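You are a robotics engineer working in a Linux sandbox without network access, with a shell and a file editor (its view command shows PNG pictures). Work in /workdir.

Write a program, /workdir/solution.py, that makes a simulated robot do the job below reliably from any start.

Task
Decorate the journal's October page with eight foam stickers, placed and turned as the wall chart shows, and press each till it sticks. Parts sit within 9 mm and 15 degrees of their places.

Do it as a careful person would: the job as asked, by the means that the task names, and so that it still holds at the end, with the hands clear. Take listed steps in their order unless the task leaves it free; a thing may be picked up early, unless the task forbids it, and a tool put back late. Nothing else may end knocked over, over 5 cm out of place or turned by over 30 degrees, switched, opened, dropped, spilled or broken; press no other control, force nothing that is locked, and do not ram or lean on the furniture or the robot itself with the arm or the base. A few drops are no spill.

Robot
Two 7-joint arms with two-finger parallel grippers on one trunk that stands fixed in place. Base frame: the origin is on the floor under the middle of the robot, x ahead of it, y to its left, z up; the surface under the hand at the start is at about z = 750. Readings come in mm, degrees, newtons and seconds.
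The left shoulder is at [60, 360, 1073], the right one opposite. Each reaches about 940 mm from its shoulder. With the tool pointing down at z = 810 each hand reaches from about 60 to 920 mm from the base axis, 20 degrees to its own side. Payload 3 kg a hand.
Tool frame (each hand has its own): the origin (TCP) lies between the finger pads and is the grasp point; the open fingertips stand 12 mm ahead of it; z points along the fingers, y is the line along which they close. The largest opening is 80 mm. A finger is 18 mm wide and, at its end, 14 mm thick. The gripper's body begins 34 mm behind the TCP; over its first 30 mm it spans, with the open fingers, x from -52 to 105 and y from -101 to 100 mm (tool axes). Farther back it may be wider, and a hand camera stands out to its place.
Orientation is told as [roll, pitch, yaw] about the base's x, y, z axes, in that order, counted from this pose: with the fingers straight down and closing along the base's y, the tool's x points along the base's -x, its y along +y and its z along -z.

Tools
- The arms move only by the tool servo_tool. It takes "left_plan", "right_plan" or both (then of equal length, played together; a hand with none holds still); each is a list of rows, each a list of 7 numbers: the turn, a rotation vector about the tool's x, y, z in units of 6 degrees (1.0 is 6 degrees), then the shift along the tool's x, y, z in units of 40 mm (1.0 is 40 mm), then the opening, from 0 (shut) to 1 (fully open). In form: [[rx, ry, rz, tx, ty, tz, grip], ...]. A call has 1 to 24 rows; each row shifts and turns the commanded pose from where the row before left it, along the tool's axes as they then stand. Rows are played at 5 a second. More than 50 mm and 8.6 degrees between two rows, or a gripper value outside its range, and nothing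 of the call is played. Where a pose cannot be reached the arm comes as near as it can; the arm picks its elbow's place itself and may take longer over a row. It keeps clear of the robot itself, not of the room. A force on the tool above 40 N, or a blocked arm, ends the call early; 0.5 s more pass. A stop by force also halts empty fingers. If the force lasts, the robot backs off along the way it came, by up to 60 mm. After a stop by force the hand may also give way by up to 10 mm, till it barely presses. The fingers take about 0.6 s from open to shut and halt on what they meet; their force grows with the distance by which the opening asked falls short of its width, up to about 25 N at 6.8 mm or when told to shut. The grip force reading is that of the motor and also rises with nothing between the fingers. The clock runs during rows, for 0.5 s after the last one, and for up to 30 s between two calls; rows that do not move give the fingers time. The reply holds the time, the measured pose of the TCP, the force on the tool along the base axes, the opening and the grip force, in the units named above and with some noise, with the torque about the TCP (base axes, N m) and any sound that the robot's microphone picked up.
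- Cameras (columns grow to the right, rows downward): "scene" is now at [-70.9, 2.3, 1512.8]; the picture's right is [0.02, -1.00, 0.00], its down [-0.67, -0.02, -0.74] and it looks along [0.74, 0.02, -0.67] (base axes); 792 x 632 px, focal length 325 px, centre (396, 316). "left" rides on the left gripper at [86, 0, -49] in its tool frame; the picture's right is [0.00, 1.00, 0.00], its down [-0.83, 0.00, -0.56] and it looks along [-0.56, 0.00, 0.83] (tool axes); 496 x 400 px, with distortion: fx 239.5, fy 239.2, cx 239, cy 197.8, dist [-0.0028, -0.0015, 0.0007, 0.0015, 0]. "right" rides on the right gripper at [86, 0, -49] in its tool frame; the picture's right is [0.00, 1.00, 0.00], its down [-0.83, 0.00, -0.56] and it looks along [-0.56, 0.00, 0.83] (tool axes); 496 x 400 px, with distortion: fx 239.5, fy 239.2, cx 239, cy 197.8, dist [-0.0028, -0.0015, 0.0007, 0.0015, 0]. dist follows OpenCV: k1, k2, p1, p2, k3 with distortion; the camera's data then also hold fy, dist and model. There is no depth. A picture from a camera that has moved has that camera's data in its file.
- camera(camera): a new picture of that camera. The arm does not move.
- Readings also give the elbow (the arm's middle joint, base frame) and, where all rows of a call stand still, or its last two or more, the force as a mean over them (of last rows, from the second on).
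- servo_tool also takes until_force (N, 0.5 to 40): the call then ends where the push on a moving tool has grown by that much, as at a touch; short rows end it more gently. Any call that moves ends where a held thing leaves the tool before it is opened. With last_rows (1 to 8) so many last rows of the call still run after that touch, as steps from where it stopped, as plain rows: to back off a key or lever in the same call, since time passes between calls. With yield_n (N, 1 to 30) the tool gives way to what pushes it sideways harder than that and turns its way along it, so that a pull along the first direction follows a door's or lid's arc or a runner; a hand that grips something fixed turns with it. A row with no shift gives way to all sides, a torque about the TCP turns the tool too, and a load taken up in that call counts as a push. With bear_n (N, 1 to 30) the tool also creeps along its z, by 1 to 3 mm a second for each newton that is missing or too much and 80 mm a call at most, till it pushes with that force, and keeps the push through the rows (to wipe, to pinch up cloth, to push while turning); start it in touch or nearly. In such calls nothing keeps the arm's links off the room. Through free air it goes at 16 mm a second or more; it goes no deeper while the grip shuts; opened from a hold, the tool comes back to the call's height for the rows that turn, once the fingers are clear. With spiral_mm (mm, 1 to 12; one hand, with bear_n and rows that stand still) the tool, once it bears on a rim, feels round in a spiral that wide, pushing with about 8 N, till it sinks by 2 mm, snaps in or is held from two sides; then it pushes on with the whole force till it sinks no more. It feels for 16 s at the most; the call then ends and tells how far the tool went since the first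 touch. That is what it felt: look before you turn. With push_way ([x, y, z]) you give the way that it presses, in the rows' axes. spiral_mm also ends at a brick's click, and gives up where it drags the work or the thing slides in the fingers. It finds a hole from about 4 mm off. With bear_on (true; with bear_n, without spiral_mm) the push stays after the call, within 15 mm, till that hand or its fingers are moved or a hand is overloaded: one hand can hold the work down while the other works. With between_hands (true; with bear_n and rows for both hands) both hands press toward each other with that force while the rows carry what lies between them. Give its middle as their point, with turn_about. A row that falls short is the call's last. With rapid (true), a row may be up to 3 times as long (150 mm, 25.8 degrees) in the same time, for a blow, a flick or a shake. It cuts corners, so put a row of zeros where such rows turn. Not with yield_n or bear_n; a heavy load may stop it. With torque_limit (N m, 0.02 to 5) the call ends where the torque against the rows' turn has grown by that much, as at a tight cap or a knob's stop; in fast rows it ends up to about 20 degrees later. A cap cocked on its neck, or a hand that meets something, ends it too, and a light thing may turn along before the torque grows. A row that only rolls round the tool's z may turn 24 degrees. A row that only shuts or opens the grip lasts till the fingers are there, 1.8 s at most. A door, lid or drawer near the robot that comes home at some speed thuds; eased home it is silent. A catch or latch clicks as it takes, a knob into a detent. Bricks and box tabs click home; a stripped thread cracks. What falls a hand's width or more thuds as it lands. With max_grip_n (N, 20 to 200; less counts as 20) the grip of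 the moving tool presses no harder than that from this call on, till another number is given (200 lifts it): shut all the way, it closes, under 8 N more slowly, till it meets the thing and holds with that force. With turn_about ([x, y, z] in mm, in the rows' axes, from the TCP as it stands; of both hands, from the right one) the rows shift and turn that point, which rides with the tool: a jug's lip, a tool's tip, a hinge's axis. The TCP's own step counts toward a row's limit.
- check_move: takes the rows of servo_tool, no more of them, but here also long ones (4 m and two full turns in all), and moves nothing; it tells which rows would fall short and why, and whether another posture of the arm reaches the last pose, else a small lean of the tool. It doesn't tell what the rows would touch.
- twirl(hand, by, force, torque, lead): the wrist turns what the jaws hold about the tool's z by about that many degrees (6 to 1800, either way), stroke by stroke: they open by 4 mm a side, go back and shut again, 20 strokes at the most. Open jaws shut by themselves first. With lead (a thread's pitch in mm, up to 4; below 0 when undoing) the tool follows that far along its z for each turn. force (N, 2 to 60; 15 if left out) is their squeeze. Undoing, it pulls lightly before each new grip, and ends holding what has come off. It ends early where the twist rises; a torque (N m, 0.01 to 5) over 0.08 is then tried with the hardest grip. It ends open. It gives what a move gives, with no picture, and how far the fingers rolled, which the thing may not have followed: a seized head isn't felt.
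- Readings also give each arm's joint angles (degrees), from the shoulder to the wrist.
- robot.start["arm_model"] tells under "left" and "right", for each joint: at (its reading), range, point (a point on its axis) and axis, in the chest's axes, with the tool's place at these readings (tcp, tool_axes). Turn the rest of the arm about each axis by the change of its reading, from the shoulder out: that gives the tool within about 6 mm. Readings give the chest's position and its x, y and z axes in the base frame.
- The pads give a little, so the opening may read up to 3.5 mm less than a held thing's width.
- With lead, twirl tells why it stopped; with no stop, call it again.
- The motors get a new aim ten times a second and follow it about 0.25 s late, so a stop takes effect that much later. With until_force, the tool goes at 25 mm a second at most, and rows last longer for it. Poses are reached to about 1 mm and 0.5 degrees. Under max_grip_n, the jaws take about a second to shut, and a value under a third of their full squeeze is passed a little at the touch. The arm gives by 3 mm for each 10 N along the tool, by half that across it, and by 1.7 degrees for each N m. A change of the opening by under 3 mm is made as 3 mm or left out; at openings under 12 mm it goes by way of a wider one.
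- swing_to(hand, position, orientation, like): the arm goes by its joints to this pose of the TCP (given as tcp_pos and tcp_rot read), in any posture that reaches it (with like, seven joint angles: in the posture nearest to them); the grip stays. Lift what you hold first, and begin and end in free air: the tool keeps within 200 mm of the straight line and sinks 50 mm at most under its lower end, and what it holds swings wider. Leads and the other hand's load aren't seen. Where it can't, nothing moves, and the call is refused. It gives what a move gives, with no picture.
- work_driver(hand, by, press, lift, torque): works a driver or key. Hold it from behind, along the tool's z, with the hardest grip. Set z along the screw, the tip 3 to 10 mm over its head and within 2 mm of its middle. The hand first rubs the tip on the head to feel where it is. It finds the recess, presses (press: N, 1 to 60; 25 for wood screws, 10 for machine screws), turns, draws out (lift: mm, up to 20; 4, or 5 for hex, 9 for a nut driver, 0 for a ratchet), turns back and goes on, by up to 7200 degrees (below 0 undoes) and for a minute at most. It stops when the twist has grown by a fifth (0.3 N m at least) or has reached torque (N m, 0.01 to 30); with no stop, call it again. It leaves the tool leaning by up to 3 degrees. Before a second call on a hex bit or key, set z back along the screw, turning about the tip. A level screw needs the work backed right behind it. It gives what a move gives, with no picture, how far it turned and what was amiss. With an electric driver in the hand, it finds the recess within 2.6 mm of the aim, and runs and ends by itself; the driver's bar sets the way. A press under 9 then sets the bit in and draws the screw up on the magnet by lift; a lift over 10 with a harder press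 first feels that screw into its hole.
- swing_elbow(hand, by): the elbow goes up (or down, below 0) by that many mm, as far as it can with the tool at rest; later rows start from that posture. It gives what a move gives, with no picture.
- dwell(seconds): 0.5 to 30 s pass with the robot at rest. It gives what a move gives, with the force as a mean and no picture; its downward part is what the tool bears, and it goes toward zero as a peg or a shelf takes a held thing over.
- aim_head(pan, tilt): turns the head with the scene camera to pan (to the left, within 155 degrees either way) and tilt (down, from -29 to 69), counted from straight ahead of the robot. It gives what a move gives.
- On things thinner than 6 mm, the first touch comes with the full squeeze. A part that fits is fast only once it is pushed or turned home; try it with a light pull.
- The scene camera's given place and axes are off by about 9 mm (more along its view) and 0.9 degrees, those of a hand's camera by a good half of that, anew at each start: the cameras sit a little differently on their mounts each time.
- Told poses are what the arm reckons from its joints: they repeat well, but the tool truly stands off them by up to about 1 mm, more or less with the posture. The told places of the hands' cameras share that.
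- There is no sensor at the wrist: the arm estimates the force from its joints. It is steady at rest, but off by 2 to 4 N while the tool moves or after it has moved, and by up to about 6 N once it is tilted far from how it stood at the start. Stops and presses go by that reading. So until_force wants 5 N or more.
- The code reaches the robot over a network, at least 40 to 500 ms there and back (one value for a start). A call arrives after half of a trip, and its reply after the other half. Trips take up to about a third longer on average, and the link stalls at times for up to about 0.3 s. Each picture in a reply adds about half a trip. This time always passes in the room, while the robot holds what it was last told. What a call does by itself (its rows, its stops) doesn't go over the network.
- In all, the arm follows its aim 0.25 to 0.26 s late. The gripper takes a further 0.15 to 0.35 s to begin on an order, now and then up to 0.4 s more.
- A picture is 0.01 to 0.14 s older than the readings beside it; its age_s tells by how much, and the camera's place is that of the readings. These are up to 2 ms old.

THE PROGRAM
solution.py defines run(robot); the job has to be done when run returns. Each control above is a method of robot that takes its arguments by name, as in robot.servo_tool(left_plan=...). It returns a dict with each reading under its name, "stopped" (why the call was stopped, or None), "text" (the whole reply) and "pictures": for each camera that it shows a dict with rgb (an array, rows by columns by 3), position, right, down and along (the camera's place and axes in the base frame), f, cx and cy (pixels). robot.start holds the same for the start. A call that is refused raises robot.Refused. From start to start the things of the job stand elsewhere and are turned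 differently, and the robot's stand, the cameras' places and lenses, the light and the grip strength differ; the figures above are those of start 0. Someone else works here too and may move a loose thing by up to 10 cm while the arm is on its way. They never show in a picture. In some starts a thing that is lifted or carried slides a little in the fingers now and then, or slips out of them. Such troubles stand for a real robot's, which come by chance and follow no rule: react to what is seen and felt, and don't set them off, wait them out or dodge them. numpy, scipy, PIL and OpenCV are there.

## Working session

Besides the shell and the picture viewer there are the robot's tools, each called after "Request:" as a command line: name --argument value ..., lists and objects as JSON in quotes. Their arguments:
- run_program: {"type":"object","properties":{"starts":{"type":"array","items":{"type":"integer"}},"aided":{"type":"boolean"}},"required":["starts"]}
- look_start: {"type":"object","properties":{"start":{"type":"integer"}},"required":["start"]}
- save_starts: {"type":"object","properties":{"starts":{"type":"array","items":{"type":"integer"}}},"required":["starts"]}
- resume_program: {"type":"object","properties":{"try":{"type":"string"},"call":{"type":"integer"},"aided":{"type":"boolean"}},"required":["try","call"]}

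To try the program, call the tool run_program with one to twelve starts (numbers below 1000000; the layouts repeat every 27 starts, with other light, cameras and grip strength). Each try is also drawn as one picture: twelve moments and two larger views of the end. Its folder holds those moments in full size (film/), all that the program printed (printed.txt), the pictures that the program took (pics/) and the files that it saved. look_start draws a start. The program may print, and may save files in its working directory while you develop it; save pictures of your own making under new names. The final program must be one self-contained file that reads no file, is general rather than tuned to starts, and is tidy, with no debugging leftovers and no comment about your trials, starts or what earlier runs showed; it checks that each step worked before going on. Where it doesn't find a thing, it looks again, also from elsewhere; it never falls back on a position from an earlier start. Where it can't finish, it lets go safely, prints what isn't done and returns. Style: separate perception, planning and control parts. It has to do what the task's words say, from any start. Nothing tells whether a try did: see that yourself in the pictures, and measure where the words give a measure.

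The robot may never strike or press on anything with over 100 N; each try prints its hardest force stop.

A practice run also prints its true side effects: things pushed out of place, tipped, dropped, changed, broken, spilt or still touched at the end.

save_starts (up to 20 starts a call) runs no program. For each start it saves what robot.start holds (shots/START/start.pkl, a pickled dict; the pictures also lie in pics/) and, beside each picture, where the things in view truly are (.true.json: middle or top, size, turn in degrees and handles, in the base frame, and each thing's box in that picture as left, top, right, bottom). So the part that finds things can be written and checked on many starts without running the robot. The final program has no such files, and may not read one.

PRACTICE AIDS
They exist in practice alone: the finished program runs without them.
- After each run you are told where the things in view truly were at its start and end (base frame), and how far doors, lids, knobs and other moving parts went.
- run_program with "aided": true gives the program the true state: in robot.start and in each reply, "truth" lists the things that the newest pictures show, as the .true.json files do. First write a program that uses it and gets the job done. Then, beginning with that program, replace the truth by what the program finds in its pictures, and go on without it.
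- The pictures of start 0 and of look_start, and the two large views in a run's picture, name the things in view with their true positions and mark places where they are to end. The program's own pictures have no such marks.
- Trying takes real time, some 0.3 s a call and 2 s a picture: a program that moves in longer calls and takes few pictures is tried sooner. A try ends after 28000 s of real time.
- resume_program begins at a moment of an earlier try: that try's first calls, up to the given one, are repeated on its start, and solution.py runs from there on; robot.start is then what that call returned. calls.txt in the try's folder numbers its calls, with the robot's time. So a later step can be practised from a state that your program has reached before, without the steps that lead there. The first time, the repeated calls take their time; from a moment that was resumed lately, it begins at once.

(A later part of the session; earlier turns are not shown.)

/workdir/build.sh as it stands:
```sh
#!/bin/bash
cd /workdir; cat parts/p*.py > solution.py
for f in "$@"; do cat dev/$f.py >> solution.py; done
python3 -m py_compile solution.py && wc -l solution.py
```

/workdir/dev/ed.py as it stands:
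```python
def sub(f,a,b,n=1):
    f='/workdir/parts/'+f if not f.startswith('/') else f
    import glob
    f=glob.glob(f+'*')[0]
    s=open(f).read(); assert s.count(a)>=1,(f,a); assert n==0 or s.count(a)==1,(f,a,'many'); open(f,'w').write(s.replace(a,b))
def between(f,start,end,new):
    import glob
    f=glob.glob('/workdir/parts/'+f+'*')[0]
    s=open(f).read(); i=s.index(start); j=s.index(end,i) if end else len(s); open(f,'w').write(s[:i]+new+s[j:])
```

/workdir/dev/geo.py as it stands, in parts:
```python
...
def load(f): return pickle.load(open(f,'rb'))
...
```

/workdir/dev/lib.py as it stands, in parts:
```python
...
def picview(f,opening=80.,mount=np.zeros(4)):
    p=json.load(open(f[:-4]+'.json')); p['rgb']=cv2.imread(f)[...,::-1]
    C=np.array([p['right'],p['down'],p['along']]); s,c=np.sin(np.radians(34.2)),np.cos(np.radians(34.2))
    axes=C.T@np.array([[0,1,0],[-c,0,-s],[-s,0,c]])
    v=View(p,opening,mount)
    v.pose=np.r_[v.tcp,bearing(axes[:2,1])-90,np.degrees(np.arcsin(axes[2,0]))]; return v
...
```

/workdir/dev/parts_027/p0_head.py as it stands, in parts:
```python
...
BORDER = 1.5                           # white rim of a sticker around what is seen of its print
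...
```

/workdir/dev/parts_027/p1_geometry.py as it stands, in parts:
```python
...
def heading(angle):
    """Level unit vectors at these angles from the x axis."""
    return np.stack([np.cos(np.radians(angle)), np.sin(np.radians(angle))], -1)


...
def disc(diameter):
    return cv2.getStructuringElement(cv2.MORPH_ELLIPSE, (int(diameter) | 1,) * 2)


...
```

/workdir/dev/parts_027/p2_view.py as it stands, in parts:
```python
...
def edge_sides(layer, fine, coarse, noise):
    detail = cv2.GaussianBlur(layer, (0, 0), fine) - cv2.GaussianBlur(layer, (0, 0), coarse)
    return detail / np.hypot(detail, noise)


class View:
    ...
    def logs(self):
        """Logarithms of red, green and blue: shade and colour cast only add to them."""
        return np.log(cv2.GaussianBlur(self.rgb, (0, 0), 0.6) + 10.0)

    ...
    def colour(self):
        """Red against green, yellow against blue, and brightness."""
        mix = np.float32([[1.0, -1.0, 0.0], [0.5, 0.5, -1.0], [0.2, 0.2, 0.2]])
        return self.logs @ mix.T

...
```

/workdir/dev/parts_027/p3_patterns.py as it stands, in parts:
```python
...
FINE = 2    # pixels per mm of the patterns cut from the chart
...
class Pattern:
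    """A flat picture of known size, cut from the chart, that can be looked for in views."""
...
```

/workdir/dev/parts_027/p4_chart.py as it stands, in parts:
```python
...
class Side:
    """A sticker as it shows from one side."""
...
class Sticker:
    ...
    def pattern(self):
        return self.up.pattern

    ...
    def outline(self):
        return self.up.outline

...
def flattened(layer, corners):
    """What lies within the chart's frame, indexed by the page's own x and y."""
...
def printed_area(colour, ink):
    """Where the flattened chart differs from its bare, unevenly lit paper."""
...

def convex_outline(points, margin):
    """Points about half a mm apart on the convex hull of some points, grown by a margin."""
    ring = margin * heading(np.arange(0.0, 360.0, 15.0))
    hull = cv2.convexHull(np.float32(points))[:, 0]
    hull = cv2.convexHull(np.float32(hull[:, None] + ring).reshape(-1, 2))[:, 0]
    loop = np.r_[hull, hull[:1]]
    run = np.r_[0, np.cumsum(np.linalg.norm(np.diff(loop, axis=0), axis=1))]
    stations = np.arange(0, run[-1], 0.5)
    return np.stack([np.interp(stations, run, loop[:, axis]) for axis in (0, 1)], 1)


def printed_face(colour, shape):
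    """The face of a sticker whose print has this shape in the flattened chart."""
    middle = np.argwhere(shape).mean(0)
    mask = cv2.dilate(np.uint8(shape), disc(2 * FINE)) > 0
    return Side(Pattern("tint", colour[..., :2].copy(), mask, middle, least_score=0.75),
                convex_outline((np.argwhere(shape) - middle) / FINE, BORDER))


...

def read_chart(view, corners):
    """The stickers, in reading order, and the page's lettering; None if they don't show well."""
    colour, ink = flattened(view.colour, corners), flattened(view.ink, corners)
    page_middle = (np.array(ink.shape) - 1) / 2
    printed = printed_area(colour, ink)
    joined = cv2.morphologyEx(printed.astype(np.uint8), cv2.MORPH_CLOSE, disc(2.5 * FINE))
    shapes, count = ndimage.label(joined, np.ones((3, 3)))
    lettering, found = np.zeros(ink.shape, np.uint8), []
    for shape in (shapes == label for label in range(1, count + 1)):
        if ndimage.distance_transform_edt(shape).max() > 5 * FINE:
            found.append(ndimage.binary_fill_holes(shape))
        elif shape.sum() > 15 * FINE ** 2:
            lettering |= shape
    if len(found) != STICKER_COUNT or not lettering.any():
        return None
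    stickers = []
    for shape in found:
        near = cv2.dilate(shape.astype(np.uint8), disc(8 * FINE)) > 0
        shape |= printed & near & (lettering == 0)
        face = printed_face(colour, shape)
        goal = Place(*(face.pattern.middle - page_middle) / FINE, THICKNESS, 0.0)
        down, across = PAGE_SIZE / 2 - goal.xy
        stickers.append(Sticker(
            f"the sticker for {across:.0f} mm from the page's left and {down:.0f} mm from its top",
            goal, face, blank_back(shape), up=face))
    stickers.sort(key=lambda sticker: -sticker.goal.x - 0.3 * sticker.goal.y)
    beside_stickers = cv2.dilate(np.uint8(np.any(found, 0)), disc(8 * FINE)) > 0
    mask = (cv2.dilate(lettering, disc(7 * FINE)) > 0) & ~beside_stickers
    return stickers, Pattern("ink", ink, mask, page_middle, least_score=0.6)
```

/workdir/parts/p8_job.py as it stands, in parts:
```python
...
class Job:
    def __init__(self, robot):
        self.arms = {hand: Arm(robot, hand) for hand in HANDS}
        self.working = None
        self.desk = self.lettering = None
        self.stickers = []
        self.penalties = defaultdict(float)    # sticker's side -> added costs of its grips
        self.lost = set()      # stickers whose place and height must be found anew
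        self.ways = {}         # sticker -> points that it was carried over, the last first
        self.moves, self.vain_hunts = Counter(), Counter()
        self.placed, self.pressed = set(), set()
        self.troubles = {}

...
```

```bash
cd /workdir && sed -n 361,700p parts/p8*
```

```text
                continue
            visited.append(point)
            view = self.overview(point, PAGE_Z, 260.0 - 30.0 * self.vain_hunts[sticker])
            if view is None:
                continue
            planes = [Place(*point, z + THICKNESS, 0.0) for z in desk.grounds(point, 120.0)]
            if np.linalg.norm(point - desk.rack.place.xy) < 130:
                planes += desk.rack.slopes()
            for side in (sticker.face, sticker.back):
                found = filter(None, (side.pattern.search(view, plane, 120) for plane in planes))
                for seen in sorted(found, key=lambda seen: -seen.score)[:2]:
                    place = self.confirm(side.pattern, seen.place)
                    if place:
                        sticker.up = side
                        return place, view
        self.vain_hunts[sticker] += 1
        raise Impasse("it wasn't found")

    def confirm(self, pattern, place):
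        """A sticker's place, height and lean from two near views, or None if it isn't there."""
        first = self.overview(place.xy, np.clip(place.z, TABLE_Z, RAIL_Z), 180.0)
        if first is None:
            return None
        arm = self.arms[self.working]
        poses = arm.pose + np.outer([40.0, -40.0], np.r_[heading(arm.pose[3] + 90.0), 0, 0, 0])
        self.go(arm, poses[pose_costs(arm.hand, poses, self.desk.obstacles).argmin()])
        views = [first, arm.look()]
        found = [pattern.search(view, place, 30, 30, leniency=0.15) for view in views]
        if not all(found):
            return None
        pixels = [[view.pixels(np.array(seen.place[:3]))] for view, seen in zip(views, found)]
        start = Place(*triangulate(views, pixels)[0], *found[0].place[3:])
        place, score = pattern.refine(views, start, free=Place._fields)
        plausible = TABLE_Z - 2 < place.z < RAIL_Z + 40
        return place if plausible and score > pattern.sure_score else None

    def last_look(self, arm, sticker, limits):
        """From just above a sticker, measure its place once more."""
        expected = self.desk.places[sticker]
        seen = sticker.pattern.search(arm.look(), expected, 12, 30)
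        if not (seen and within(seen.place.offset_from(expected), limits)):
            self.lost.add(sticker)
            raise Failure("it wasn't where it had been seen")
        return seen.place

    # --- handling ---

    def plan_move(self, sticker, most_cost):
        """The grip for a sticker's next move, and the resting place if the move ends at one."""
        desk, grips = self.desk, grip_contacts(sticker.up).copy()
        source, around = desk.gripping_place(sticker), desk.around(sticker)
        grips.span += 0.2 * source.lean
        at_source = {hand: self.with_change_of_arm(hand, self.penalties[sticker.up])
                     + picking_costs(hand, grips, source, around) for hand in HANDS}
        if sticker.up is sticker.back:
            at_end = {hand: toppling_costs(hand, grips, source) for hand in HANDS}
        elif desk.goal_is_free(sticker):
            goal = desk.page.carrying(sticker.goal)
            at_end = {hand: laying_costs(hand, grips, goal, around) for hand in HANDS}
        else:
            raise Impasse("another sticker lies in its place")
        rests = desk.resting_places(sticker, self.lettering)
        return plan_transfer(grips, at_source, at_end, rests, around, most_cost)

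    def discourage(self, side, grip, by):
        """Make like grips less welcome, should the sticker need moving again."""
        grips = grip_contacts(side)
        alike = np.abs(wrapped(2 * (grips.yaw - grip.yaw))) < 20
        self.penalties[side] += by * alike * (1 + 0.5 * (grips.tilt == grip.tilt))

    def transfer(self, sticker, most_cost):
        """Move a sticker a step on: to its goal, onto its back, or to where that can be done."""
        desk = self.desk
        (_, hand, grip), rest = self.plan_move(sticker, most_cost)
        end_on_page = rest.relative_to(desk.page) if rest else sticker.goal
        if on_rail(desk.places[sticker]) and not (grip.depth or self.arms[hand].touches):
            self.feel_page(hand, sticker)
        self.moves[sticker] += 1
        self.discourage(sticker.up, grip, 0.4)
        self.ways.pop(sticker, None)
        self.pressed.clear()    # the fingers may brush any of them loose
        try:
            arm = self.pick(hand, sticker, grip)
        except Failure:
            self.discourage(sticker.up, grip, 1.2)
            raise
        arm.trail = [arm.pose]
        try:
            arm.follow([raised(arm.pose, 12.0 + grip.depth)], pace=4.0)
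            if sticker.up is sticker.back and not rest:
                self.topple(arm, sticker, grip)
            else:
                self.lay(arm, sticker, grip, end_on_page)
        except Failure:
            desk.places[sticker] = Place(*arm.pose[:2], TABLE_Z + THICKNESS, 0.0)
            self.ways[sticker] = subdivided([*arm.trail, arm.pose], 20.0, 360.0)[::-1, :2]
            raise

    def feel_page(self, hand, sticker):
        """Touch the page at a free place, so that the hand can then skim closely over a rail."""
        for rest in self.desk.resting_places(sticker, self.lettering):
            pose = within_twist(hand, np.array([*rest.xy, PAGE_Z + TIP_REACH, rest.turn, 0.0]))
            if pose_costs(hand, pose[None], self.desk.obstacles)[0] < 1.0:
                arm = self.travel(hand, raised(pose, HOVER))
                arm.set_opening(15.0)
                arm.set_down(pose)
                arm.follow([raised(pose, HOVER)])
                return

    def pick(self, hand, sticker, grip):
        desk = self.desk
        hover = contact_poses(hand, grip, desk.gripping_place(sticker))
        height = HOVER - min(grip.tilt, 0) + 0.4 * desk.places[sticker].lean
        arm = self.travel(hand, raised(hover, height))
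        arm.set_opening(grip.span + 2 * PICK_PLAY)
        desk.places[sticker] = self.last_look(arm, sticker, (7.0, 12.0))
        # From here on, a step that goes wrong may leave the sticker anywhere.
        desk.rack.homes.pop(sticker, None)
        self.lost.add(sticker)
        place = desk.gripping_place(sticker)
        pose = contact_poses(hand, grip, place)
        if on_rail(place):
            arm.feel_down(raised(pose, arm.touch_height - (grip.depth or -0.7)), 11.0)
        else:
            arm.set_down(pose, 4.0 if desk.on_page(place) and not place.lean else 28.0)
        if arm.pose[2] > pose[2] + arm.touch_height + THICKNESS - 1.5:
            raise Failure("a finger came down on something")
        if not arm.grip(grip.width, SQUASH if grip.depth else 0.75 * SQUASH):
            raise Failure("the fingers didn't get hold of it")
        return arm

    def carry(self, arm, pose):
        """Take a held sticker to a pose."""
        if arm.holding:
            self.go(arm, pose, pace=25.0)
        if not arm.holding:
            raise Failure("it slipped out of the fingers")

    def grip_as_held(self, arm, sticker, grip):
        """The grip as the camera shows it now; as it was, if the sticker doesn't show clearly."""
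        hand = hand_place(arm.pose)
        turn = hand.turn - grip.yaw
        expected = Place(*(hand.xy - turned([grip.x, grip.y], turn)),
                         hand.z - tip_depth(grip.tilt) + THICKNESS + grip.depth, turn)
        squash = np.clip(arm.opening / grip.width, 0.7, 1.0)
        seen = grip.tilt > -15 and sticker.pattern.search(arm.look(), expected, 10, 36, squash)
        if not seen:
            return grip
        held, relative = grip.copy(), hand.relative_to(seen.place)
        held.x, held.y, held.yaw = relative.x, relative.y, relative.turn
        return held

    def topple(self, arm, sticker, grip):
        """Let go of a held sticker upright and moving, so that it trips over onto its back."""
        desk = self.desk
        start, end = plan_stroke(arm.hand, arm.pose, desk.table_spots(),
                                 desk.around(sticker).clutter[:, :2], desk.obstacles)
        self.carry(arm, upright_over(start))
        try:
            arm.follow([raised(start, 60.0)])
            arm.raise_elbow()
            arm.follow([start], pace=20.0)
            arm.let_go_moving(end, grip.span + 25.0)
        finally:
            arm.follow([raised(arm.pose, 30.0), upright_over(arm.pose)])
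        desk.places[sticker] = Place(*(0.6 * start + 0.4 * end)[:2], TABLE_Z + THICKNESS, 0.0)

    def lay(self, arm, sticker, grip, end_on_page):
        """Carry a held sticker to a place on the page, and let go of it there."""
        desk, hand = self.desk, arm.hand
        laying = contact_poses(hand, grip, desk.page.carrying(end_on_page))
        for distance in (115.0, 200.0):
            cost, pose = plan_view(hand, np.r_[desk.page.xy, PAGE_Z], distance, desk.obstacles,
                                   laying, steadiness=3.0)
            if np.isfinite(cost):
                self.carry(arm, pose)
                if self.note_page(arm.look()):
                    break
        around, grips = desk.around(sticker), np.rec.array([tuple(grip)], CONTACT)
        for end in [desk.page.carrying(end_on_page), *desk.resting_places(sticker, self.lettering)]:
            if np.isfinite(laying_costs(hand, grips, end, around)[0]):
                break
        else:
            raise Failure("there is no place to lay it with this grip")
        self.carry(arm, raised(contact_poses(hand, grip, end), 15.0))
        held = self.grip_as_held(arm, sticker, grip)
        if np.isfinite(pose_costs(hand, contact_poses(hand, held, end)[None], desk.obstacles)[0]):
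            grip = held
        pose = contact_poses(hand, grip, end)
        lift = LIFTS[release_costs(grips, pose[None], around).argmin()]
        if lift:
            arm.feel_down(raised(pose, arm.touch_height + lift), 4.0)
        else:
            arm.set_down(pose)
        arm.set_opening(grip.span + 2 * RELEASE_PLAY)
        desk.places[sticker] = end
        self.lost.discard(sticker)
        arm.follow([raised(arm.pose, 10.0)], pace=5.0)
        arm.set_opening(arm.asked_opening + 12.0)    # in case it still hangs on a pad
        arm.follow([raised(arm.pose, 12.0)], pace=12.0)

    def press(self, sticker):
        """Press a sticker onto the page with the shut fingertips."""
        place, contacts, costs = self.desk.places[sticker], press_contacts(), {}
        for hand, arm in self.arms.items():
            poses = raised(contact_poses(hand, contacts, place), THICKNESS)
            costs[hand] = (self.with_change_of_arm(hand, contacts.cost)
                           + pose_costs(hand, poses, self.desk.obstacles)
                           + 0.002 * np.abs(poses[:, 3] - arm.pose[3]))
        cost, hand, contact = cheapest(costs, contacts)
        if not np.isfinite(cost):
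            raise Failure("the fingers can't get at it")
        hover = raised(contact_poses(hand, contact, place), HOVER - min(contact.tilt, 0))
        arm = self.travel(hand, hover)
        place = self.last_look(arm, sticker, (6.0, 10.0))
        arm.set_opening(0.0)
        top = raised(contact_poses(hand, contact, place), THICKNESS)
        if arm.press_down(top, PRESS_FORCE, PRESS_SECONDS) < 0.8 * PRESS_FORCE:
            raise Failure("it wasn't pressed hard enough")

    # --- the steps of the job ---

    def offset(self, sticker):
        """How far a sticker is from its goal, by what was last seen."""
        return self.desk.places[sticker].offset_from(self.desk.page.carrying(sticker.goal))

    def lies_at_goal(self, sticker, limits):
        flat = sticker.up is sticker.face and not self.desk.places[sticker].lean
        return flat and within(self.offset(sticker), limits)

    def give_up_step(self, sticker, failure):
        self.troubles[sticker] = str(failure)
        self.let_go()

    def bring_to_goal(self, sticker, most_cost):
        """Look and move a sticker in turn, until it is seen to lie at its goal."""
        for moves_left in range(MOVES_IN_A_ROW, -1, -1):
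            try:
                self.locate(sticker)
                limits = CLOSE_ENOUGH if self.moves[sticker] < 3 else GOOD_ENOUGH
                if self.lies_at_goal(sticker, limits):
                    self.placed.add(sticker)
                    return
                if not moves_left or self.moves[sticker] >= MOST_MOVES:
                    raise Impasse("it couldn't be brought to its place")
                self.transfer(sticker, most_cost)
            except Failure as failure:
                self.give_up_step(sticker, failure)
                if isinstance(failure, Impasse):
                    return

    def fasten(self, sticker):
        """Press a placed sticker; after a press that didn't work, look for it and press anew."""
        for attempt in range(3):
            try:
                if attempt:
                    self.locate(sticker)
                if self.lies_at_goal(sticker, TOLERANCE):
                    self.press(sticker)
                    self.pressed.add(sticker)
                return
            except Failure as failure:
                self.give_up_step(sticker, failure)

    def inspect(self):
        """Look at the page, and strike off the stickers that aren't at their goals any more."""
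        for sticker in [sticker for sticker in self.stickers if sticker in self.placed]:
            try:
                self.locate(sticker)
                if not self.lies_at_goal(sticker, np.add(GOOD_ENOUGH, 1.0)):
                    raise Failure("it was shifted from its place")
            except Failure as failure:
                self.troubles[sticker] = str(failure)
                self.placed.discard(sticker)
                self.pressed.discard(sticker)

    def decorate(self):
        for _ in range(ROUNDS):
            for most_cost, sticker in product((CLEAR_COST, CLEAR_COST, np.inf), self.stickers):
                if sticker not in self.placed:
                    self.bring_to_goal(sticker, most_cost)
            for sticker in self.stickers:
                if sticker in self.placed - self.pressed:
                    self.fasten(sticker)
            self.inspect()
            if len(self.pressed) == len(self.stickers):
                return

    def let_go(self):
        """Free the working hand: set down what it holds, and lift it off the desk."""
        arm = self.arms.get(self.working)
        if arm is None:
            return
        if arm.holding:
            arm.shift(DOWN * (arm.pose[2] - TABLE_Z), 3.0, rest=0, until_force=6.0)
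            arm.shift(-DOWN, 1.0)
        if arm.asked_opening > 0.0:
            arm.set_opening(max(arm.asked_opening, arm.opening) + SQUASH + 2 * RELEASE_PLAY)
        arm.shift(-DOWN * max(CARRY_Z - arm.pose[2], 0.0), 10.0)

    def withdraw(self):
        self.let_go()
        self.park()

    def report(self):
        for sticker in self.stickers:
            if sticker in self.pressed:
                distance, turn = self.offset(sticker)
                print(f"Done: {sticker.name}, off by {distance:.1f} mm and {turn:.0f} degrees.")
            else:
                trouble = self.troubles.get(sticker, "it wasn't placed and pressed")
                print(f"Not done: {sticker.name}: {trouble}.")


def run(robot):
    job = Job(robot)
    try:
        job.prepare()
        job.decorate()
    except Failure as failure:
        print(f"The job was given up: {failure}.")
    try:
        job.withdraw()
    except Failure as failure:
        print(f"The hands couldn't be parked: {failure}.")
    job.report()
```

```bash
cd /workdir && cat parts/p5* && cat parts/p7* && cat parts/p3*
```

```text
# ---------------------------------------------------------------------------------------------
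# Perception: the desk
# ---------------------------------------------------------------------------------------------

def stereo_points(views):
    """Points of the scene that the first view and its close neighbours agree upon."""
    def detail(view):
        surroundings = cv2.GaussianBlur(view.colour, (0, 0), 4.0)
        return view.colour - surroundings * np.float32([0.5, 0.5, 0.8])

    main, others = views[0], views[1:]
    size = main.rgb.shape[1::-1]
    reference, layers = detail(main), [np.dstack([detail(view), view.free]) for view in others]
    anchors = np.float32(size) * np.float32([[0.2, 0.2], [0.8, 0.2], [0.8, 0.7], [0.2, 0.7]])
    levels = main.eye[2] - 1 / np.linspace(1 / (main.eye[2] - TABLE_Z + 30), 1 / 150.0, 80)
    costs = []
    for z in levels:
        on_level, misfits = at_height(main.on_level(anchors, z), z), []
        for view, layer in zip(others, layers):
            warp = cv2.getPerspectiveTransform(np.float32(view.pixels(on_level)), anchors)
            warped = cv2.warpPerspective(layer, warp, size)
            misfit = np.minimum(np.abs(warped[..., :3] - reference).sum(2), 0.4)
            misfit[warped[..., 3] < 0.99] = 0.4
            misfits.append(cv2.GaussianBlur(misfit, (0, 0), 2))
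        costs.append(np.sort(misfits, 0)[:3].mean(0))
    costs = np.array(costs)
    best = costs.argmin(0)
    elsewhere = np.abs(np.arange(len(levels))[:, None, None] - best) > 3
    sure = costs.min(0) < 0.75 * np.where(elsewhere, costs, np.inf).min(0)
    sure &= (main.free > 0) & (ndimage.median_filter(best, 5) == best)
    rows, columns = np.nonzero(cv2.morphologyEx(np.uint8(sure), cv2.MORPH_OPEN, disc(3)))
    heights = levels[best[rows, columns]]
    return at_height(main.on_level(np.c_[columns, rows], heights[:, None]), heights)


class Obstacles:
    """What stands on the desk, as a field of distances to it."""

    CELL = 4.0
    CORNER = np.array([280.0, -640.0, TABLE_Z])
    SHAPE = (200, 330, 66)

    def __init__(self, points):
        points = points[points[:, 2] > TABLE_Z + 23]
        for radius, least in ((10, 25), (60, 150)):    # stray points are false matches
            company = cKDTree(points).query_ball_point(points, radius, return_length=True)
            points = points[company >= least]
        tall = points[:, 2] > TABLE_Z + 75
        levels = TABLE_Z + self.CELL * np.arange(self.SHAPE[2])
        low = cv2.morphologyEx(self.heights_of(points[~tall]), cv2.MORPH_CLOSE, disc(9))
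        solid = levels <= low[..., None]
        # A bunch of thin tall things counts as one block, as some of them may not have shown.
        # They fan out from their holder, so the block narrows downward.
        tops = self.heights_of(points[tall])
        bunches, count = ndimage.label(cv2.dilate(np.uint8(tops > TABLE_Z), disc(9)))
        for bunch in ((bunches == label) & (tops > TABLE_Z) for label in range(1, count + 1)):
            hull = cv2.convexHull(np.int32(np.argwhere(bunch)[:, ::-1]))
            block = cv2.fillConvexPoly(np.zeros(bunch.shape, np.uint8), hull, 1)
            depth = ndimage.distance_transform_edt(block) * self.CELL
            under_top = tops[bunch].max() - levels
            narrowing = np.minimum(2.0 + 0.13 * under_top, 0.25 * depth.max())
            solid |= (under_top >= 0) & (depth[..., None] > narrowing)
        self.highest = levels[solid.any((0, 1))].max()
        self.field = np.float32(ndimage.distance_transform_edt(~solid) - 0.5) * self.CELL

    def heights_of(self, points):
        cells = np.round((points - self.CORNER) / self.CELL).astype(int)[:, :2]
        inside = np.all((cells >= 0) & (cells < self.SHAPE[:2]), 1)
        heights = np.full(self.SHAPE[:2], TABLE_Z, np.float32)
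        np.maximum.at(heights, tuple(cells[inside].T), points[inside, 2])
        return heights

    def gap(self, points):
        cells = np.moveaxis((points - self.CORNER) / self.CELL, -1, 0)
        return ndimage.map_coordinates(self.field, cells, order=1, mode="nearest")


def green_patches(view):
    """Middles of rack-sized green areas on the desk, the largest first."""
    cell = 4.0
    ahead = view.on_level([view.lens[:2, 2]], RACK_FLOOR_Z)[0]
    plane = ahead + grid(np.arange(-300, 300, cell), np.arange(-400, 400, cell))
    points = at_height(plane, RACK_FLOOR_Z)
    seen = view.sample(view.free, points) > 0.99
    redness = view.sample(view.colour, points)[..., 0]
    green = np.uint8(seen & (redness < np.median(redness[seen]) - 0.3))
    labels, count = ndimage.label(cv2.morphologyEx(green, cv2.MORPH_CLOSE, disc(11)))
    patches = sorted((plane[labels == label] for label in range(1, count + 1)), key=len)[::-1]
    return [(patch.min(0) + patch.max(0)) / 2 for patch in patches if len(patch) * cell ** 2 > 5000]


class Rack:
    """The rails, traced from the stickers that lie balanced and evenly spaced on them."""

    def __init__(self, places):
        middles = np.array([place.xy for place in places.values()])
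        steps = (middles[:, None] - middles).reshape(-1, 2)
        steps = steps[np.abs(np.linalg.norm(steps, axis=1) - 60.0) < 15.0]
        turn = bearing(heading(4 * bearing(steps)).sum(0)) / 4
        self.place = Place(*middles.mean(0), RAIL_Z, turn)
        self.homes = {sticker: place.relative_to(self.place) for sticker, place in places.items()}
        outlines = [home.outward(sticker.outline) for sticker, home in self.homes.items()]
        middles = np.array([(outline.min(0) + outline.max(0)) / 2 for outline in outlines])
        self.rails, slots = (np.unique([row[np.abs(row - one) < 20].mean() for one in row])
                             for row in middles.T)
        self.ends = slots[0] - 30.0, slots[-1] + 30.0
        self.other_slots = [slot for slot in grid(self.rails, slots).reshape(-1, 2)
                            if np.linalg.norm(middles - slot, axis=1).min() > 20]

    def follow(self, places):
        """Move the rack so that these stickers, which haven't been touched, lie at their homes."""
        homes = np.array([self.homes[sticker] for sticker in places])
        seen = np.array(list(places.values()))
        rod = np.array([[[10.0, 0.0]], [[-10.0, 0.0]]])
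        before, after = ((rows[:, :2] + turned(rod, rows[:, 3])).reshape(-1, 2) @ [1, 1j]
                         for rows in (homes, seen))
        turn = np.angle(np.vdot(before - before.mean(), after - after.mean()), deg=True)
        self.place = Place(*(seen[:, :2] - turned(homes[:, :2], turn)).mean(0), RAIL_Z, turn)

    def covers(self, point):
        across, along = self.place.inward(point)
        return (self.rails[0] - 25 < across < self.rails[-1] + 25
                and self.ends[0] < along < self.ends[1])

    def beside_rails(self, point, room):
        """The nearest point that is so far from the sides of the rails."""
        across, along = self.place.inward(point)
        rail = self.rails[np.abs(self.rails - across).argmin()]
        aside = np.copysign(max(abs(across - rail), RAIL_WIDTH / 2 + room), across - rail)
        return self.place.outward([rail + aside, along])

    def slopes(self):
        """The planes in which a sticker would lean against a rail."""
        return [Place(*self.place.outward([rail + side * 18.0, np.mean(self.ends)]), RAIL_Z - 5.0,
                      0.0, *turned([0.0, side * 40.0], self.place.turn))
                for rail, side in product(self.rails, (-1, 1))]

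    def tops(self):
        """Points on the rails, and on the spare things that may lie in the other slots."""
        bars = grid(np.add.outer(self.rails, np.linspace(-0.5, 0.5, 5) * RAIL_WIDTH).ravel(),
                    np.arange(*self.ends, 3.0)).reshape(-1, 2)
        ring = 15.0 * heading(np.arange(0.0, 360.0, 10.0))
        return np.concatenate([at_height(self.place.outward(bars), RAIL_Z)] + [
            at_height(self.place.outward(slot + ring), RAIL_Z + THICKNESS)
            for slot in self.other_slots])


# ---------------------------------------------------------------------------------------------
# Control
# ---------------------------------------------------------------------------------------------

ROWS_PER_CALL = 24
ROW_MM, ROW_DEGREES = 40.0, 6.0         # the units of a row
UPRIGHT = np.diag([-1.0, 1.0, -1.0])    # tool axes at zero roll, pitch and yaw
DOWN = np.array([0.0, 0.0, -1.0])
STROKE_PACE = 36.0
LEAST_GRIP_STEP = 3.2
GENTLEST_GRIP = 20.0
FOAM_SQUEEZE = (1.8, 12.0)              # least and most that a well gripped sticker answers with
MOST_STIFFNESS = 3.2                    # N per mm, of the arm on foam


class Arm:
    """One arm with its gripper and camera."""

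    def __init__(self, robot, hand):
        self.robot, self.hand = robot, hand
        self.mount = np.zeros(4)
        self.biases = [np.zeros(3)]     # of the TCP's readings, against the camera's told places
        self.touches = []               # how far above their reckoned heights surfaces were met
        self.trail = []                 # the poses at which the last moves ended
        self.pose = np.zeros(5)
        self.note(robot.start)
        self.asked_opening = min(self.opening, FULL_OPENING)

    def note(self, reply):
        def reading(name):
            return reply[f"{self.hand}_{name}"]

        turn = Rotation.from_euler("xyz", reading("tcp_rot"), degrees=True)
        self.axes = turn.as_matrix() @ UPRIGHT
        yaw = self.pose[3] + wrapped(bearing(self.axes[:2, 1]) - 90.0 - self.pose[3])
        tilt = np.degrees(np.arctan2(self.axes[2, 0], -self.axes[2, 2]))
        self.tcp_reading = np.array(reading("tcp_pos"))
        self.pose = np.r_[self.tcp_reading - np.median(self.biases[-5:], 0), yaw, tilt]
        self.joints, self.elbow = np.array(reading("joint angles")), np.array(reading("elbow"))
        self.opening, self.squeeze = reading("grip_width"), reading("grasp_force")
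        self.force = np.array(reply.get(f"{self.hand}_mean force", reading("wrist_force")))

    def play(self, steps, **options):
        """Play rows of [turn, shift] with the opening asked; returns why they stopped, or None."""
        for first in range(0, len(steps), ROWS_PER_CALL):
            rows = [[*map(float, step), self.asked_opening / FULL_OPENING]
                    for step in steps[first:first + ROWS_PER_CALL]]
            try:
                reply = self.robot.servo_tool(**{f"{self.hand}_plan": rows}, **options)
            except self.robot.Refused as refusal:
                raise Failure(f"the {self.hand} arm refused a move: {refusal}") from refusal
            self.note(reply)
            self.trail.append(self.pose)
            if reply["stopped"]:
                return reply["stopped"]
        return None

    def steps_through(self, poses):
        points = np.r_[[self.pose[:3]], poses[:, :3]]
        axes = np.r_[[self.axes], tool_axes(poses)]
        back = axes[:-1].transpose(0, 2, 1)
        turns = Rotation.from_matrix(back @ axes[1:]).as_rotvec(degrees=True)
        shifts = (back @ np.diff(points, axis=0)[..., None])[..., 0]
        return np.c_[turns / ROW_DEGREES, shifts / ROW_MM]

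    def follow(self, waypoints, pace=40.0):
        """Go through poses in free air, at so many mm a row, and come to rest at the last."""
        ahead = subdivided([self.pose, *waypoints], pace, 7.0)
        goal, carrying, false_alarms = ahead[-1:], self.holding, 0
        while len(ahead):
            leg = ahead[:ROWS_PER_CALL - 2]
            stop = self.play(np.r_[self.steps_through(leg), np.zeros((2, 6))])
            if not stop:
                ahead = ahead[len(leg):]
                continue
            # Foam that gives in the grip may lose touch with a pad for a moment.
            false_alarms += 1
            if "left the tool" not in stop or self.holding != carrying or false_alarms > 5:
                raise Failure(f"the {self.hand} arm was stopped: {stop}")
            nearest = np.linalg.norm((leg - self.pose) * [1, 1, 1, 5, 5], axis=1).argmin()
            ahead = np.r_[subdivided([self.pose, leg[nearest]], pace, 7.0), ahead[nearest + 1:]]
        if 1.2 < np.linalg.norm(self.pose - goal) < 8.0:
            self.play(np.r_[self.steps_through(goal), np.zeros((2, 6))])
        if np.linalg.norm(self.pose - goal) > 3.0:
            raise OutOfReach(f"the {self.hand} arm falls short of a pose")

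    @property
    def wound_up(self):
        """Whether the upper arm has rolled over, which leaves its joints little room."""
        return abs(self.joints[2]) > 100.0

    def swing_home(self):
        """From near the parked pose, go to it in the posture that leaves the joints most room."""
        try:
            self.note(self.robot.swing_to(
                hand=self.hand, position=PARKED[self.hand][:3].tolist(),
                orientation=[0.0, 0.0, 0.0], like=PARKED_JOINTS))
        except self.robot.Refused as refusal:
            raise OutOfReach(f"the {self.hand} arm refused to swing: {refusal}") from refusal

    def raise_elbow(self):
        """Bring the elbow above the shoulder, so that the forearm comes down steeply."""
        if self.elbow[2] < SHOULDER[self.hand][2] + 100.0:
            try:
                self.note(self.robot.swing_elbow(hand=self.hand, by=300.0))
            except self.robot.Refused as refusal:
                raise OutOfReach(f"the {self.hand} elbow refused to rise: {refusal}") from refusal
        if self.elbow[2] < SHOULDER[self.hand][2]:
            raise OutOfReach(f"the {self.hand} elbow stays low")

    def shift(self, by, pace, rest=2, **options):
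        """Shift the arm's aim, also against a load; returns why it stopped, or None."""
        count = max(1, int(np.ceil(np.linalg.norm(by) / pace)))
        step = np.r_[np.zeros(3), self.axes.T @ by / count / ROW_MM]
        return self.play(np.r_[[step] * count, np.zeros((rest, 6))], **options)

    def set_opening(self, opening):
        """Move the fingers, and wait till they and the foam between them have settled."""
        opening = float(np.clip(opening, 0.0, FULL_OPENING))
        if opening == self.asked_opening:
            return
        self.asked_opening = opening
        for _ in range(5):
            stop = self.play(np.zeros((7, 6)), max_grip_n=GENTLEST_GRIP)
            if not stop and (self.opening < 10.0 or self.squeeze < FOAM_SQUEEZE[1]):
                break

    @property
    def holding(self):
        return self.squeeze > 0.9 and self.opening > 10.0

    def grip(self, width, squash):
        """Close on foam of about this width; returns whether it feels like that."""
        self.set_opening(width - squash)
        if self.squeeze < FOAM_SQUEEZE[0]:
            self.set_opening(self.asked_opening - LEAST_GRIP_STEP)
        elif self.squeeze > FOAM_SQUEEZE[1]:    # the fingers overshot and stay there
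            self.set_opening(self.asked_opening + LEAST_GRIP_STEP)
        return self.holding and self.squeeze < FOAM_SQUEEZE[1]

    def let_go_moving(self, goal, opening):
        """Open the fingers during a steady stroke to a pose."""
        self.asked_opening = float(min(opening, FULL_OPENING))
        stop = self.shift(goal[:3] - self.pose[:3], STROKE_PACE)
        if stop:
            raise Failure(f"the {self.hand} arm was stopped: {stop}")

    def feel_down(self, pose, above, beyond=0.0):
        """Lower the hand from so far above a pose to so far beyond it; returns if it touched."""
        self.follow([raised(pose, above + 8.0), raised(pose, above)], pace=12.0)
        for _ in range(3):
            way = DOWN * (self.pose[2] - pose[2] + beyond)
            if not self.shift(way, 1.0, rest=0, until_force=6.0):
                return False
            if self.pose[2] < pose[2] + self.touch_height + 1.0:
                break
        return True

    @property
    def touch_height(self):
        """How far above a surface's reckoned height the fingertips meet it."""
        return float(np.median(self.touches)) if self.touches else 1.0

    def set_down(self, pose, above=4.0):
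        """Bring the fingertips onto the surface that a pose has them on, or else to the pose."""
        if not self.feel_down(pose, above, 4.5):
            self.follow([raised(pose, self.touch_height + 0.5)], pace=2.0)
        elif abs(self.pose[2] - pose[2]) < 2.5:
            self.touches.append(self.pose[2] - pose[2])

    def press_down(self, top, force, seconds):
        """Press straight down at a pose that just touches; returns the force that was kept up."""
        self.follow([raised(top, 12.0)])
        self.follow([raised(top, 2.5)], pace=4.0)
        unloaded, start = self.force[2], self.pose[2]
        step, depth = 2.5, 0.0
        while step > 0.3 and depth < 16.0:
            if self.shift(DOWN * step, 0.8):
                raise Failure("the press was stopped")
            depth += step
            step = min(force - (self.force[2] - unloaded), 0.7 * force) / MOST_STIFFNESS
        if self.play(np.zeros((round(5 * seconds), 6))):
            raise Failure("the press was stopped")
        kept = self.force[2] - unloaded
        self.shift(-DOWN * depth, 0.8, rest=0)
        self.follow([np.r_[self.pose[:2], start + 15.0, self.pose[3:]]], pace=8.0)
        return kept

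    def look(self):
        picture = self.robot.camera(camera=self.hand)["pictures"][self.hand]
        view = View(picture, self.opening, self.mount)
        self.biases.append(self.tcp_reading - view.tcp)
        self.pose[:3] = view.tcp
        return view


# ---------------------------------------------------------------------------------------------
# Perception: finding known flat pictures
# ---------------------------------------------------------------------------------------------

FINE = 2    # pixels per mm of the patterns cut from the chart


class Sighting(NamedTuple):
    place: Place
    score: float    # correlation with the pattern; 1 is a perfect match


def standardised(values):
    values = values - values.mean(0)
    return values.ravel() / max(np.linalg.norm(values), 1e-9)


class Pattern:
    """A flat picture of known size, cut from the chart, that can be looked for in views."""

    def __init__(self, layer, sheet, mask, middle, least_score):
        """layer: name of the views' layer that sheet is from; middle: in pixels of sheet."""
        self.layer, self.least_score = layer, least_score
        self.sure_score = least_score + 0.1     # for a match where nothing was expected
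        self.sheet, self.mask, self.middle = np.atleast_3d(sheet), mask.astype(np.float32), middle
        self.points = (np.argwhere(mask) - middle) / FINE
        self.values = self.sheet[mask]
        self.radius = int(np.linalg.norm(self.points, axis=1).max()) + 2

    def stencil(self, turn):
        """The pattern so turned, at one pixel per mm: its mask and its standardised values."""
        span = np.arange(-self.radius, self.radius + 1)
        source = (self.middle + FINE * turned(grid(span, span), -turn))[..., ::-1]
        source = source.astype(np.float32)
        mask = cv2.remap(self.mask, source, None, cv2.INTER_LINEAR) > 0.5
        soft = cv2.GaussianBlur(self.sheet, (0, 0), FINE)
        values = np.atleast_3d(cv2.remap(soft, source, None, cv2.INTER_LINEAR))
        values[mask] = standardised(values[mask]).reshape(-1, values.shape[2])
        return mask.astype(np.float32), values * mask[..., None]

    def search(self, view, around, reach, turn_range=180.0, squash=1.0, leniency=0.0):
        """The best sighting within reach of a place and in its plane, or None."""
        span = np.arange(-int(reach) - self.radius, int(reach) + self.radius + 1)
        points = around.on_face(grid(span, span))
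        seen = view.sample(view.free, points) > 0.99
        if seen.sum() < 0.5 * len(self.points) / FINE ** 2:
            return None
        plan = np.atleast_3d(view.sample(getattr(view, self.layer), points))
        plan = (plan - np.median(plan[seen], 0)) * seen[..., None]
        plan = np.atleast_3d(cv2.GaussianBlur(plan, (0, 0), 0.8))
        channels, power = cv2.split(plan), np.sum(plan ** 2, 2)
        floor = 0.1 * self.values.var(0).sum()
        step = min(12.0, 200.0 / self.radius)
        peaks = []
        for turn in around.turn + step * np.arange(-(turn_range // step), turn_range // step + 1):
            mask, values = self.stencil(turn)
            area = mask.sum()
            sums = sum(cv2.matchTemplate(channel, mask, cv2.TM_CCORR) ** 2 for channel in channels)
            spread = cv2.matchTemplate(power, mask, cv2.TM_CCORR) - sums / area
            score = (cv2.matchTemplate(plan, values, cv2.TM_CCORR)
                     / np.sqrt(np.maximum(spread, floor * area)))
            best = np.unravel_index(np.argmax(score), score.shape)
            middle = around.on_face(np.subtract(best, int(reach)))
            peaks.append((score[best], Place(*middle, turn, around.lean_x, around.lean_y)))
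        peaks.sort(key=lambda peak: -peak[0])
        fits = [self.refine([view], place, squash=squash) for _, place in peaks[:3]]
        best = max(fits, key=lambda fit: fit.score)
        in_range = best.place.offset_from(around)[1] <= turn_range + step
        return best if in_range and best.score >= self.least_score - leniency else None

    def spread_out(self, place, view, squash):
        """The pattern's points at a place, narrowed along the viewing hand's closing axis."""
        points = turned(self.points[::2], place.turn)
        closing = view.axes[:2, 1]
        return place.on_face(points + np.outer(points @ closing, closing) * (squash - 1.0))[None]

    def refine(self, views, place, free=("x", "y", "turn"), squash=1.0):
        """Fit some fields of the place so that the pattern agrees best with all the views."""
        shown = [view.sample(view.free, self.spread_out(place, view, squash))[0] > 0.99
                 for view in views]
        if min(part.mean() for part in shown) < 0.6:
            return Sighting(place, 0.0)
        wanted = np.concatenate([standardised(self.values[::2][part]) for part in shown])

        def observed(guess):
            return np.concatenate([standardised(view.sample(
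                getattr(view, self.layer), self.spread_out(Place(*guess), view, squash))[0][part])
                for view, part in zip(views, shown)])

        steps = np.diag([0.4, 0.4, 0.4, 30.0 / self.radius, 2.0, 2.0])[np.isin(Place._fields, free)]
        guess = np.array(place, float)
        for _ in range(20):
            slopes = np.stack([observed(guess + s) - observed(guess - s) for s in steps], 1) / 2
            change = np.linalg.lstsq(slopes, wanted - observed(guess), rcond=None)[0]
            guess += np.clip(change, -3, 3) @ steps
            if np.abs(change).max() < 0.03:
                break
        guess[3] = wrapped(guess[3])
        return Sighting(Place(*guess), float(observed(guess) @ wanted) / len(views))
```

```bash
cd /workdir && cat > dev/t_outl5.py <<'EOF'
exec(open('/workdir/dev/lib.py').read())
C=pickle.load(open('/tmp/charts.pkl','rb'))
DT=[-10,0,20,0,0,-20,0,20]
def strokes(g,printed,k):
    darker=cv2.morphologyEx(cv2.GaussianBlur(g,(0,0),0.5*FINE),cv2.MORPH_BLACKHAT,disc(5*FINE))
    d=ndimage.distance_transform_edt(~printed)/FINE
    inside=np.zeros(g.shape,bool); inside[5*FINE:-5*FINE,5*FINE:-5*FINE]=True
    grain=np.percentile(darker[(d>8)&inside],99.5)
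    return inside&(darker>k*grain),d
for k in (0.8,1.0,1.3):
  out=[]
  for f,c in C:
    v=picview(f); colour,ink=flattened(v.colour,c),flattened(v.ink,c)
    g=flattened(v.logs.mean(2),c)
    printed=printed_area(colour,ink)
    st,let=read_chart(v,c)
    S,d=strokes(g,printed,k)
    row=[]
    for s in st:
        m=s.face.pattern.mask>0
        shape=cv2.erode(np.uint8(m),disc(2*FINE))>0
        ds=ndimage.distance_transform_edt(~shape)/FINE
        lab,n=ndimage.label((S&(ds<7.0))|(ds<=2.0),np.ones((3,3)))
        con=(lab==lab[tuple(np.int32(s.face.pattern.middle))])&(ds>2.5)&(ds<=d+0.6)
        P=(np.argwhere(con)-s.face.pattern.middle)/FINE
        H=heading(np.arange(0,360,5.))
        grow=((P@H.T).max(0)+0.5-(s.outline@H.T).max(0)) if len(P) else np.zeros(len(H))
        row.append(max(grow.max(),0))
        if s is st[0]: row0=((np.r_[P+0.0,s.outline]@heading(-38.)).max(), (s.outline@heading(-38.)).max())
    out.append(row+list(row0))
  out=np.array(out)
  print('k',k,'mean growth',out[:,:8].mean(0).round(1),'max',out[:,:8].max(0).round(1)); print(' corner new',np.sort(out[:,8]).round(1)); 
print(' corner old',np.sort(out[:,9]).round(1))
EOF
python3 dev/t_outl5.py
```

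```text
k 0.8 mean growth [4.1 0.7 0.3 0.8 1.1 1.9 0.7 1. ] max [5.5 3.  2.  2.4 5.5 5.6 5.7 2.7]
 corner new [25.  26.  26.1 26.3 26.3 26.5 26.7 27.6 27.7 28.1 28.2 28.2 28.2 28.2 28.3 28.3 28.3 28.3 28.3 28.4 28.4 28.5 28.5 28.5 28.6 28.6 28.6 28.7 28.8 28.8 28.8 28.8 28.8 28.8 28.9 28.9 29.  29.  29.1
 29.2 29.4 29.7]
k 1.0 mean growth [3.8 0.4 0.1 0.5 0.5 1.1 0.3 0.7] max [5.3 2.5 2.  2.2 2.7 3.2 2.2 2.2]
 corner new [24.8 25.  25.4 25.9 26.  26.1 26.1 26.4 26.5 26.7 26.9 27.8 27.8 27.9 27.9 28.1 28.1 28.2 28.2 28.3 28.3 28.3 28.3 28.4 28.4 28.5 28.5 28.6 28.6 28.6 28.7 28.7 28.7 28.8 28.8 28.8 28.8 28.8 28.8
 28.8 29.  29.1]
k 1.3 mean growth [3.4 0.3 0.  0.3 0.1 0.7 0.1 0.3] max [5.3 2.1 0.3 1.9 2.  2.  1.5 2. ]
 corner new [24.8 24.9 25.  25.1 25.3 25.3 25.7 25.7 25.8 26.3 26.4 26.5 26.6 27.4 27.5 27.7 27.8 27.8 27.9 27.9 27.9 27.9 28.  28.1 28.1 28.1 28.2 28.2 28.3 28.3 28.3 28.3 28.4 28.4 28.4 28.5 28.5 28.5 28.7
 28.7 28.8 28.8]
 corner old [24.8 24.9 24.9 24.9 24.9 24.9 24.9 24.9 24.9 24.9 24.9 24.9 24.9 25.  25.  25.  25.  25.  25.  25.  25.  25.  25.  25.  25.  25.  25.  25.  25.  25.  25.  25.  25.  25.1 25.2 25.3 26.6 26.6 27.2
 27.5 27.6 27.6]
```

```bash
cd /workdir && cp -r parts dev/parts_028 && cat > /tmp/e.py <<'EOF'
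exec(open('/workdir/dev/ed.py').read())
between('p4','def convex_outline','def read_chart','''def faint_strokes(brightness, printed):
    """Where the flattened chart is darker along thin lines than its grain accounts for."""
    soft = cv2.GaussianBlur(brightness, (0, 0), 0.5 * FINE)
    darker = cv2.morphologyEx(soft, cv2.MORPH_BLACKHAT, disc(5 * FINE))
    bare = ndimage.distance_transform_edt(~printed) > 8 * FINE
    bare &= ndimage.binary_erosion(np.ones_like(bare), iterations=5 * FINE)
    return darker > np.percentile(darker[bare], 99.5)


def foam_area(shape, strokes):
    """The foam under a print: it also carries the stalks and stems that stick out of it."""
    distance = ndimage.distance_transform_edt(~shape) / FINE
    foam = distance <= BORDER
    pieces, count = ndimage.label(strokes & (distance > BORDER) & (distance < 7.0), np.ones((3, 3)))
    for piece in (pieces == label for label in range(1, count + 1)):
        if distance[piece].min() < BORDER + 0.8 and distance[piece].max() > BORDER + 2.0:
            foam |= piece
    return foam


def convex_outline(points, margin):
    """Points about half a mm apart on the convex hull of some points, grown by a margin."""
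    ring = margin * heading(np.arange(0.0, 360.0, 15.0))
    hull = cv2.convexHull(np.float32(points))[:, 0]
    hull = cv2.convexHull(np.float32(hull[:, None] + ring).reshape(-1, 2))[:, 0]
    loop = np.r_[hull, hull[:1]]
    run = np.r_[0, np.cumsum(np.linalg.norm(np.diff(loop, axis=0), axis=1))]
    stations = np.arange(0, run[-1], 0.5)
    return np.stack([np.interp(stations, run, loop[:, axis]) for axis in (0, 1)], 1)


def printed_face(colour, shape, strokes):
    """The face of a sticker whose print has this shape in the flattened chart."""
    middle = np.argwhere(shape).mean(0)
    mask = cv2.dilate(np.uint8(shape), disc(2 * FINE)) > 0
    body = convex_outline((np.argwhere(shape) - middle) / FINE, BORDER)
    stems = (np.argwhere(foam_area(shape, strokes)) - middle) / FINE
    return Side(Pattern("tint", colour[..., :2].copy(), mask, middle, least_score=0.75),
                convex_outline(np.r_[body, stems], 0.05))


def blank_back(shape, face):
    """The back of the same sticker: only its mirrored shape shows, paler than its surroundings."""
    mirrored = shape[:, ::-1]
    middle = np.argwhere(mirrored).mean(0)
    foam = cv2.dilate(np.uint8(mirrored), disc(2 * BORDER * FINE))
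    foam = np.float32(cv2.GaussianBlur(np.float32(foam), (0, 0), 0.7 * FINE) > 0.5)
    sheet = edge_sides(foam, 0.8 * FINE, 2.0 * FINE, 0.1)
    mask = cv2.dilate(foam, disc(4 * FINE)) > 0
    return Side(Pattern("relief", sheet, mask, middle, least_score=0.58),
                face.outline[::-1] * [1, -1])


''')
sub('p4','''    stickers = []
    for shape in found:''','''    stickers = []
    strokes = faint_strokes(flattened(view.logs.mean(2), corners), printed) & (lettering == 0)
    for shape in found:''')
sub('p4','printed_face(colour, shape)\n','printed_face(colour, shape, strokes)\n')
sub('p4','blank_back(shape), up','blank_back(shape, face), up')
EOF
python3 /tmp/e.py && ./build.sh debug knock fin && python3 dev/t_outl3.py
```

```text
2232 solution.py
42 0
ice cream      size err [1.07 0.11] sd [0.34 0.12]  worst support range 4.9
donut          size err [0.03 0.18] sd [0.42 0.33]  worst support range 1.1
ice lolly      size err [0.05 0.19] sd [0.18 0.14]  worst support range 1.0
macaron        size err [ 0.49 -0.25] sd [0.21 0.26]  worst support range 1.0
strawberry     size err [1.15 1.93] sd [0.55 0.62]  worst support range 2.5
cupcake        size err [1.1  0.66] sd [0.48 0.29]  worst support range 2.8
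cheesecake     size err [-0.27  0.05] sd [0.25 0.37]  worst support range 1.0
chocolate cake size err [0.79 0.14] sd [0.15 0.18]  worst support range 0.8
```

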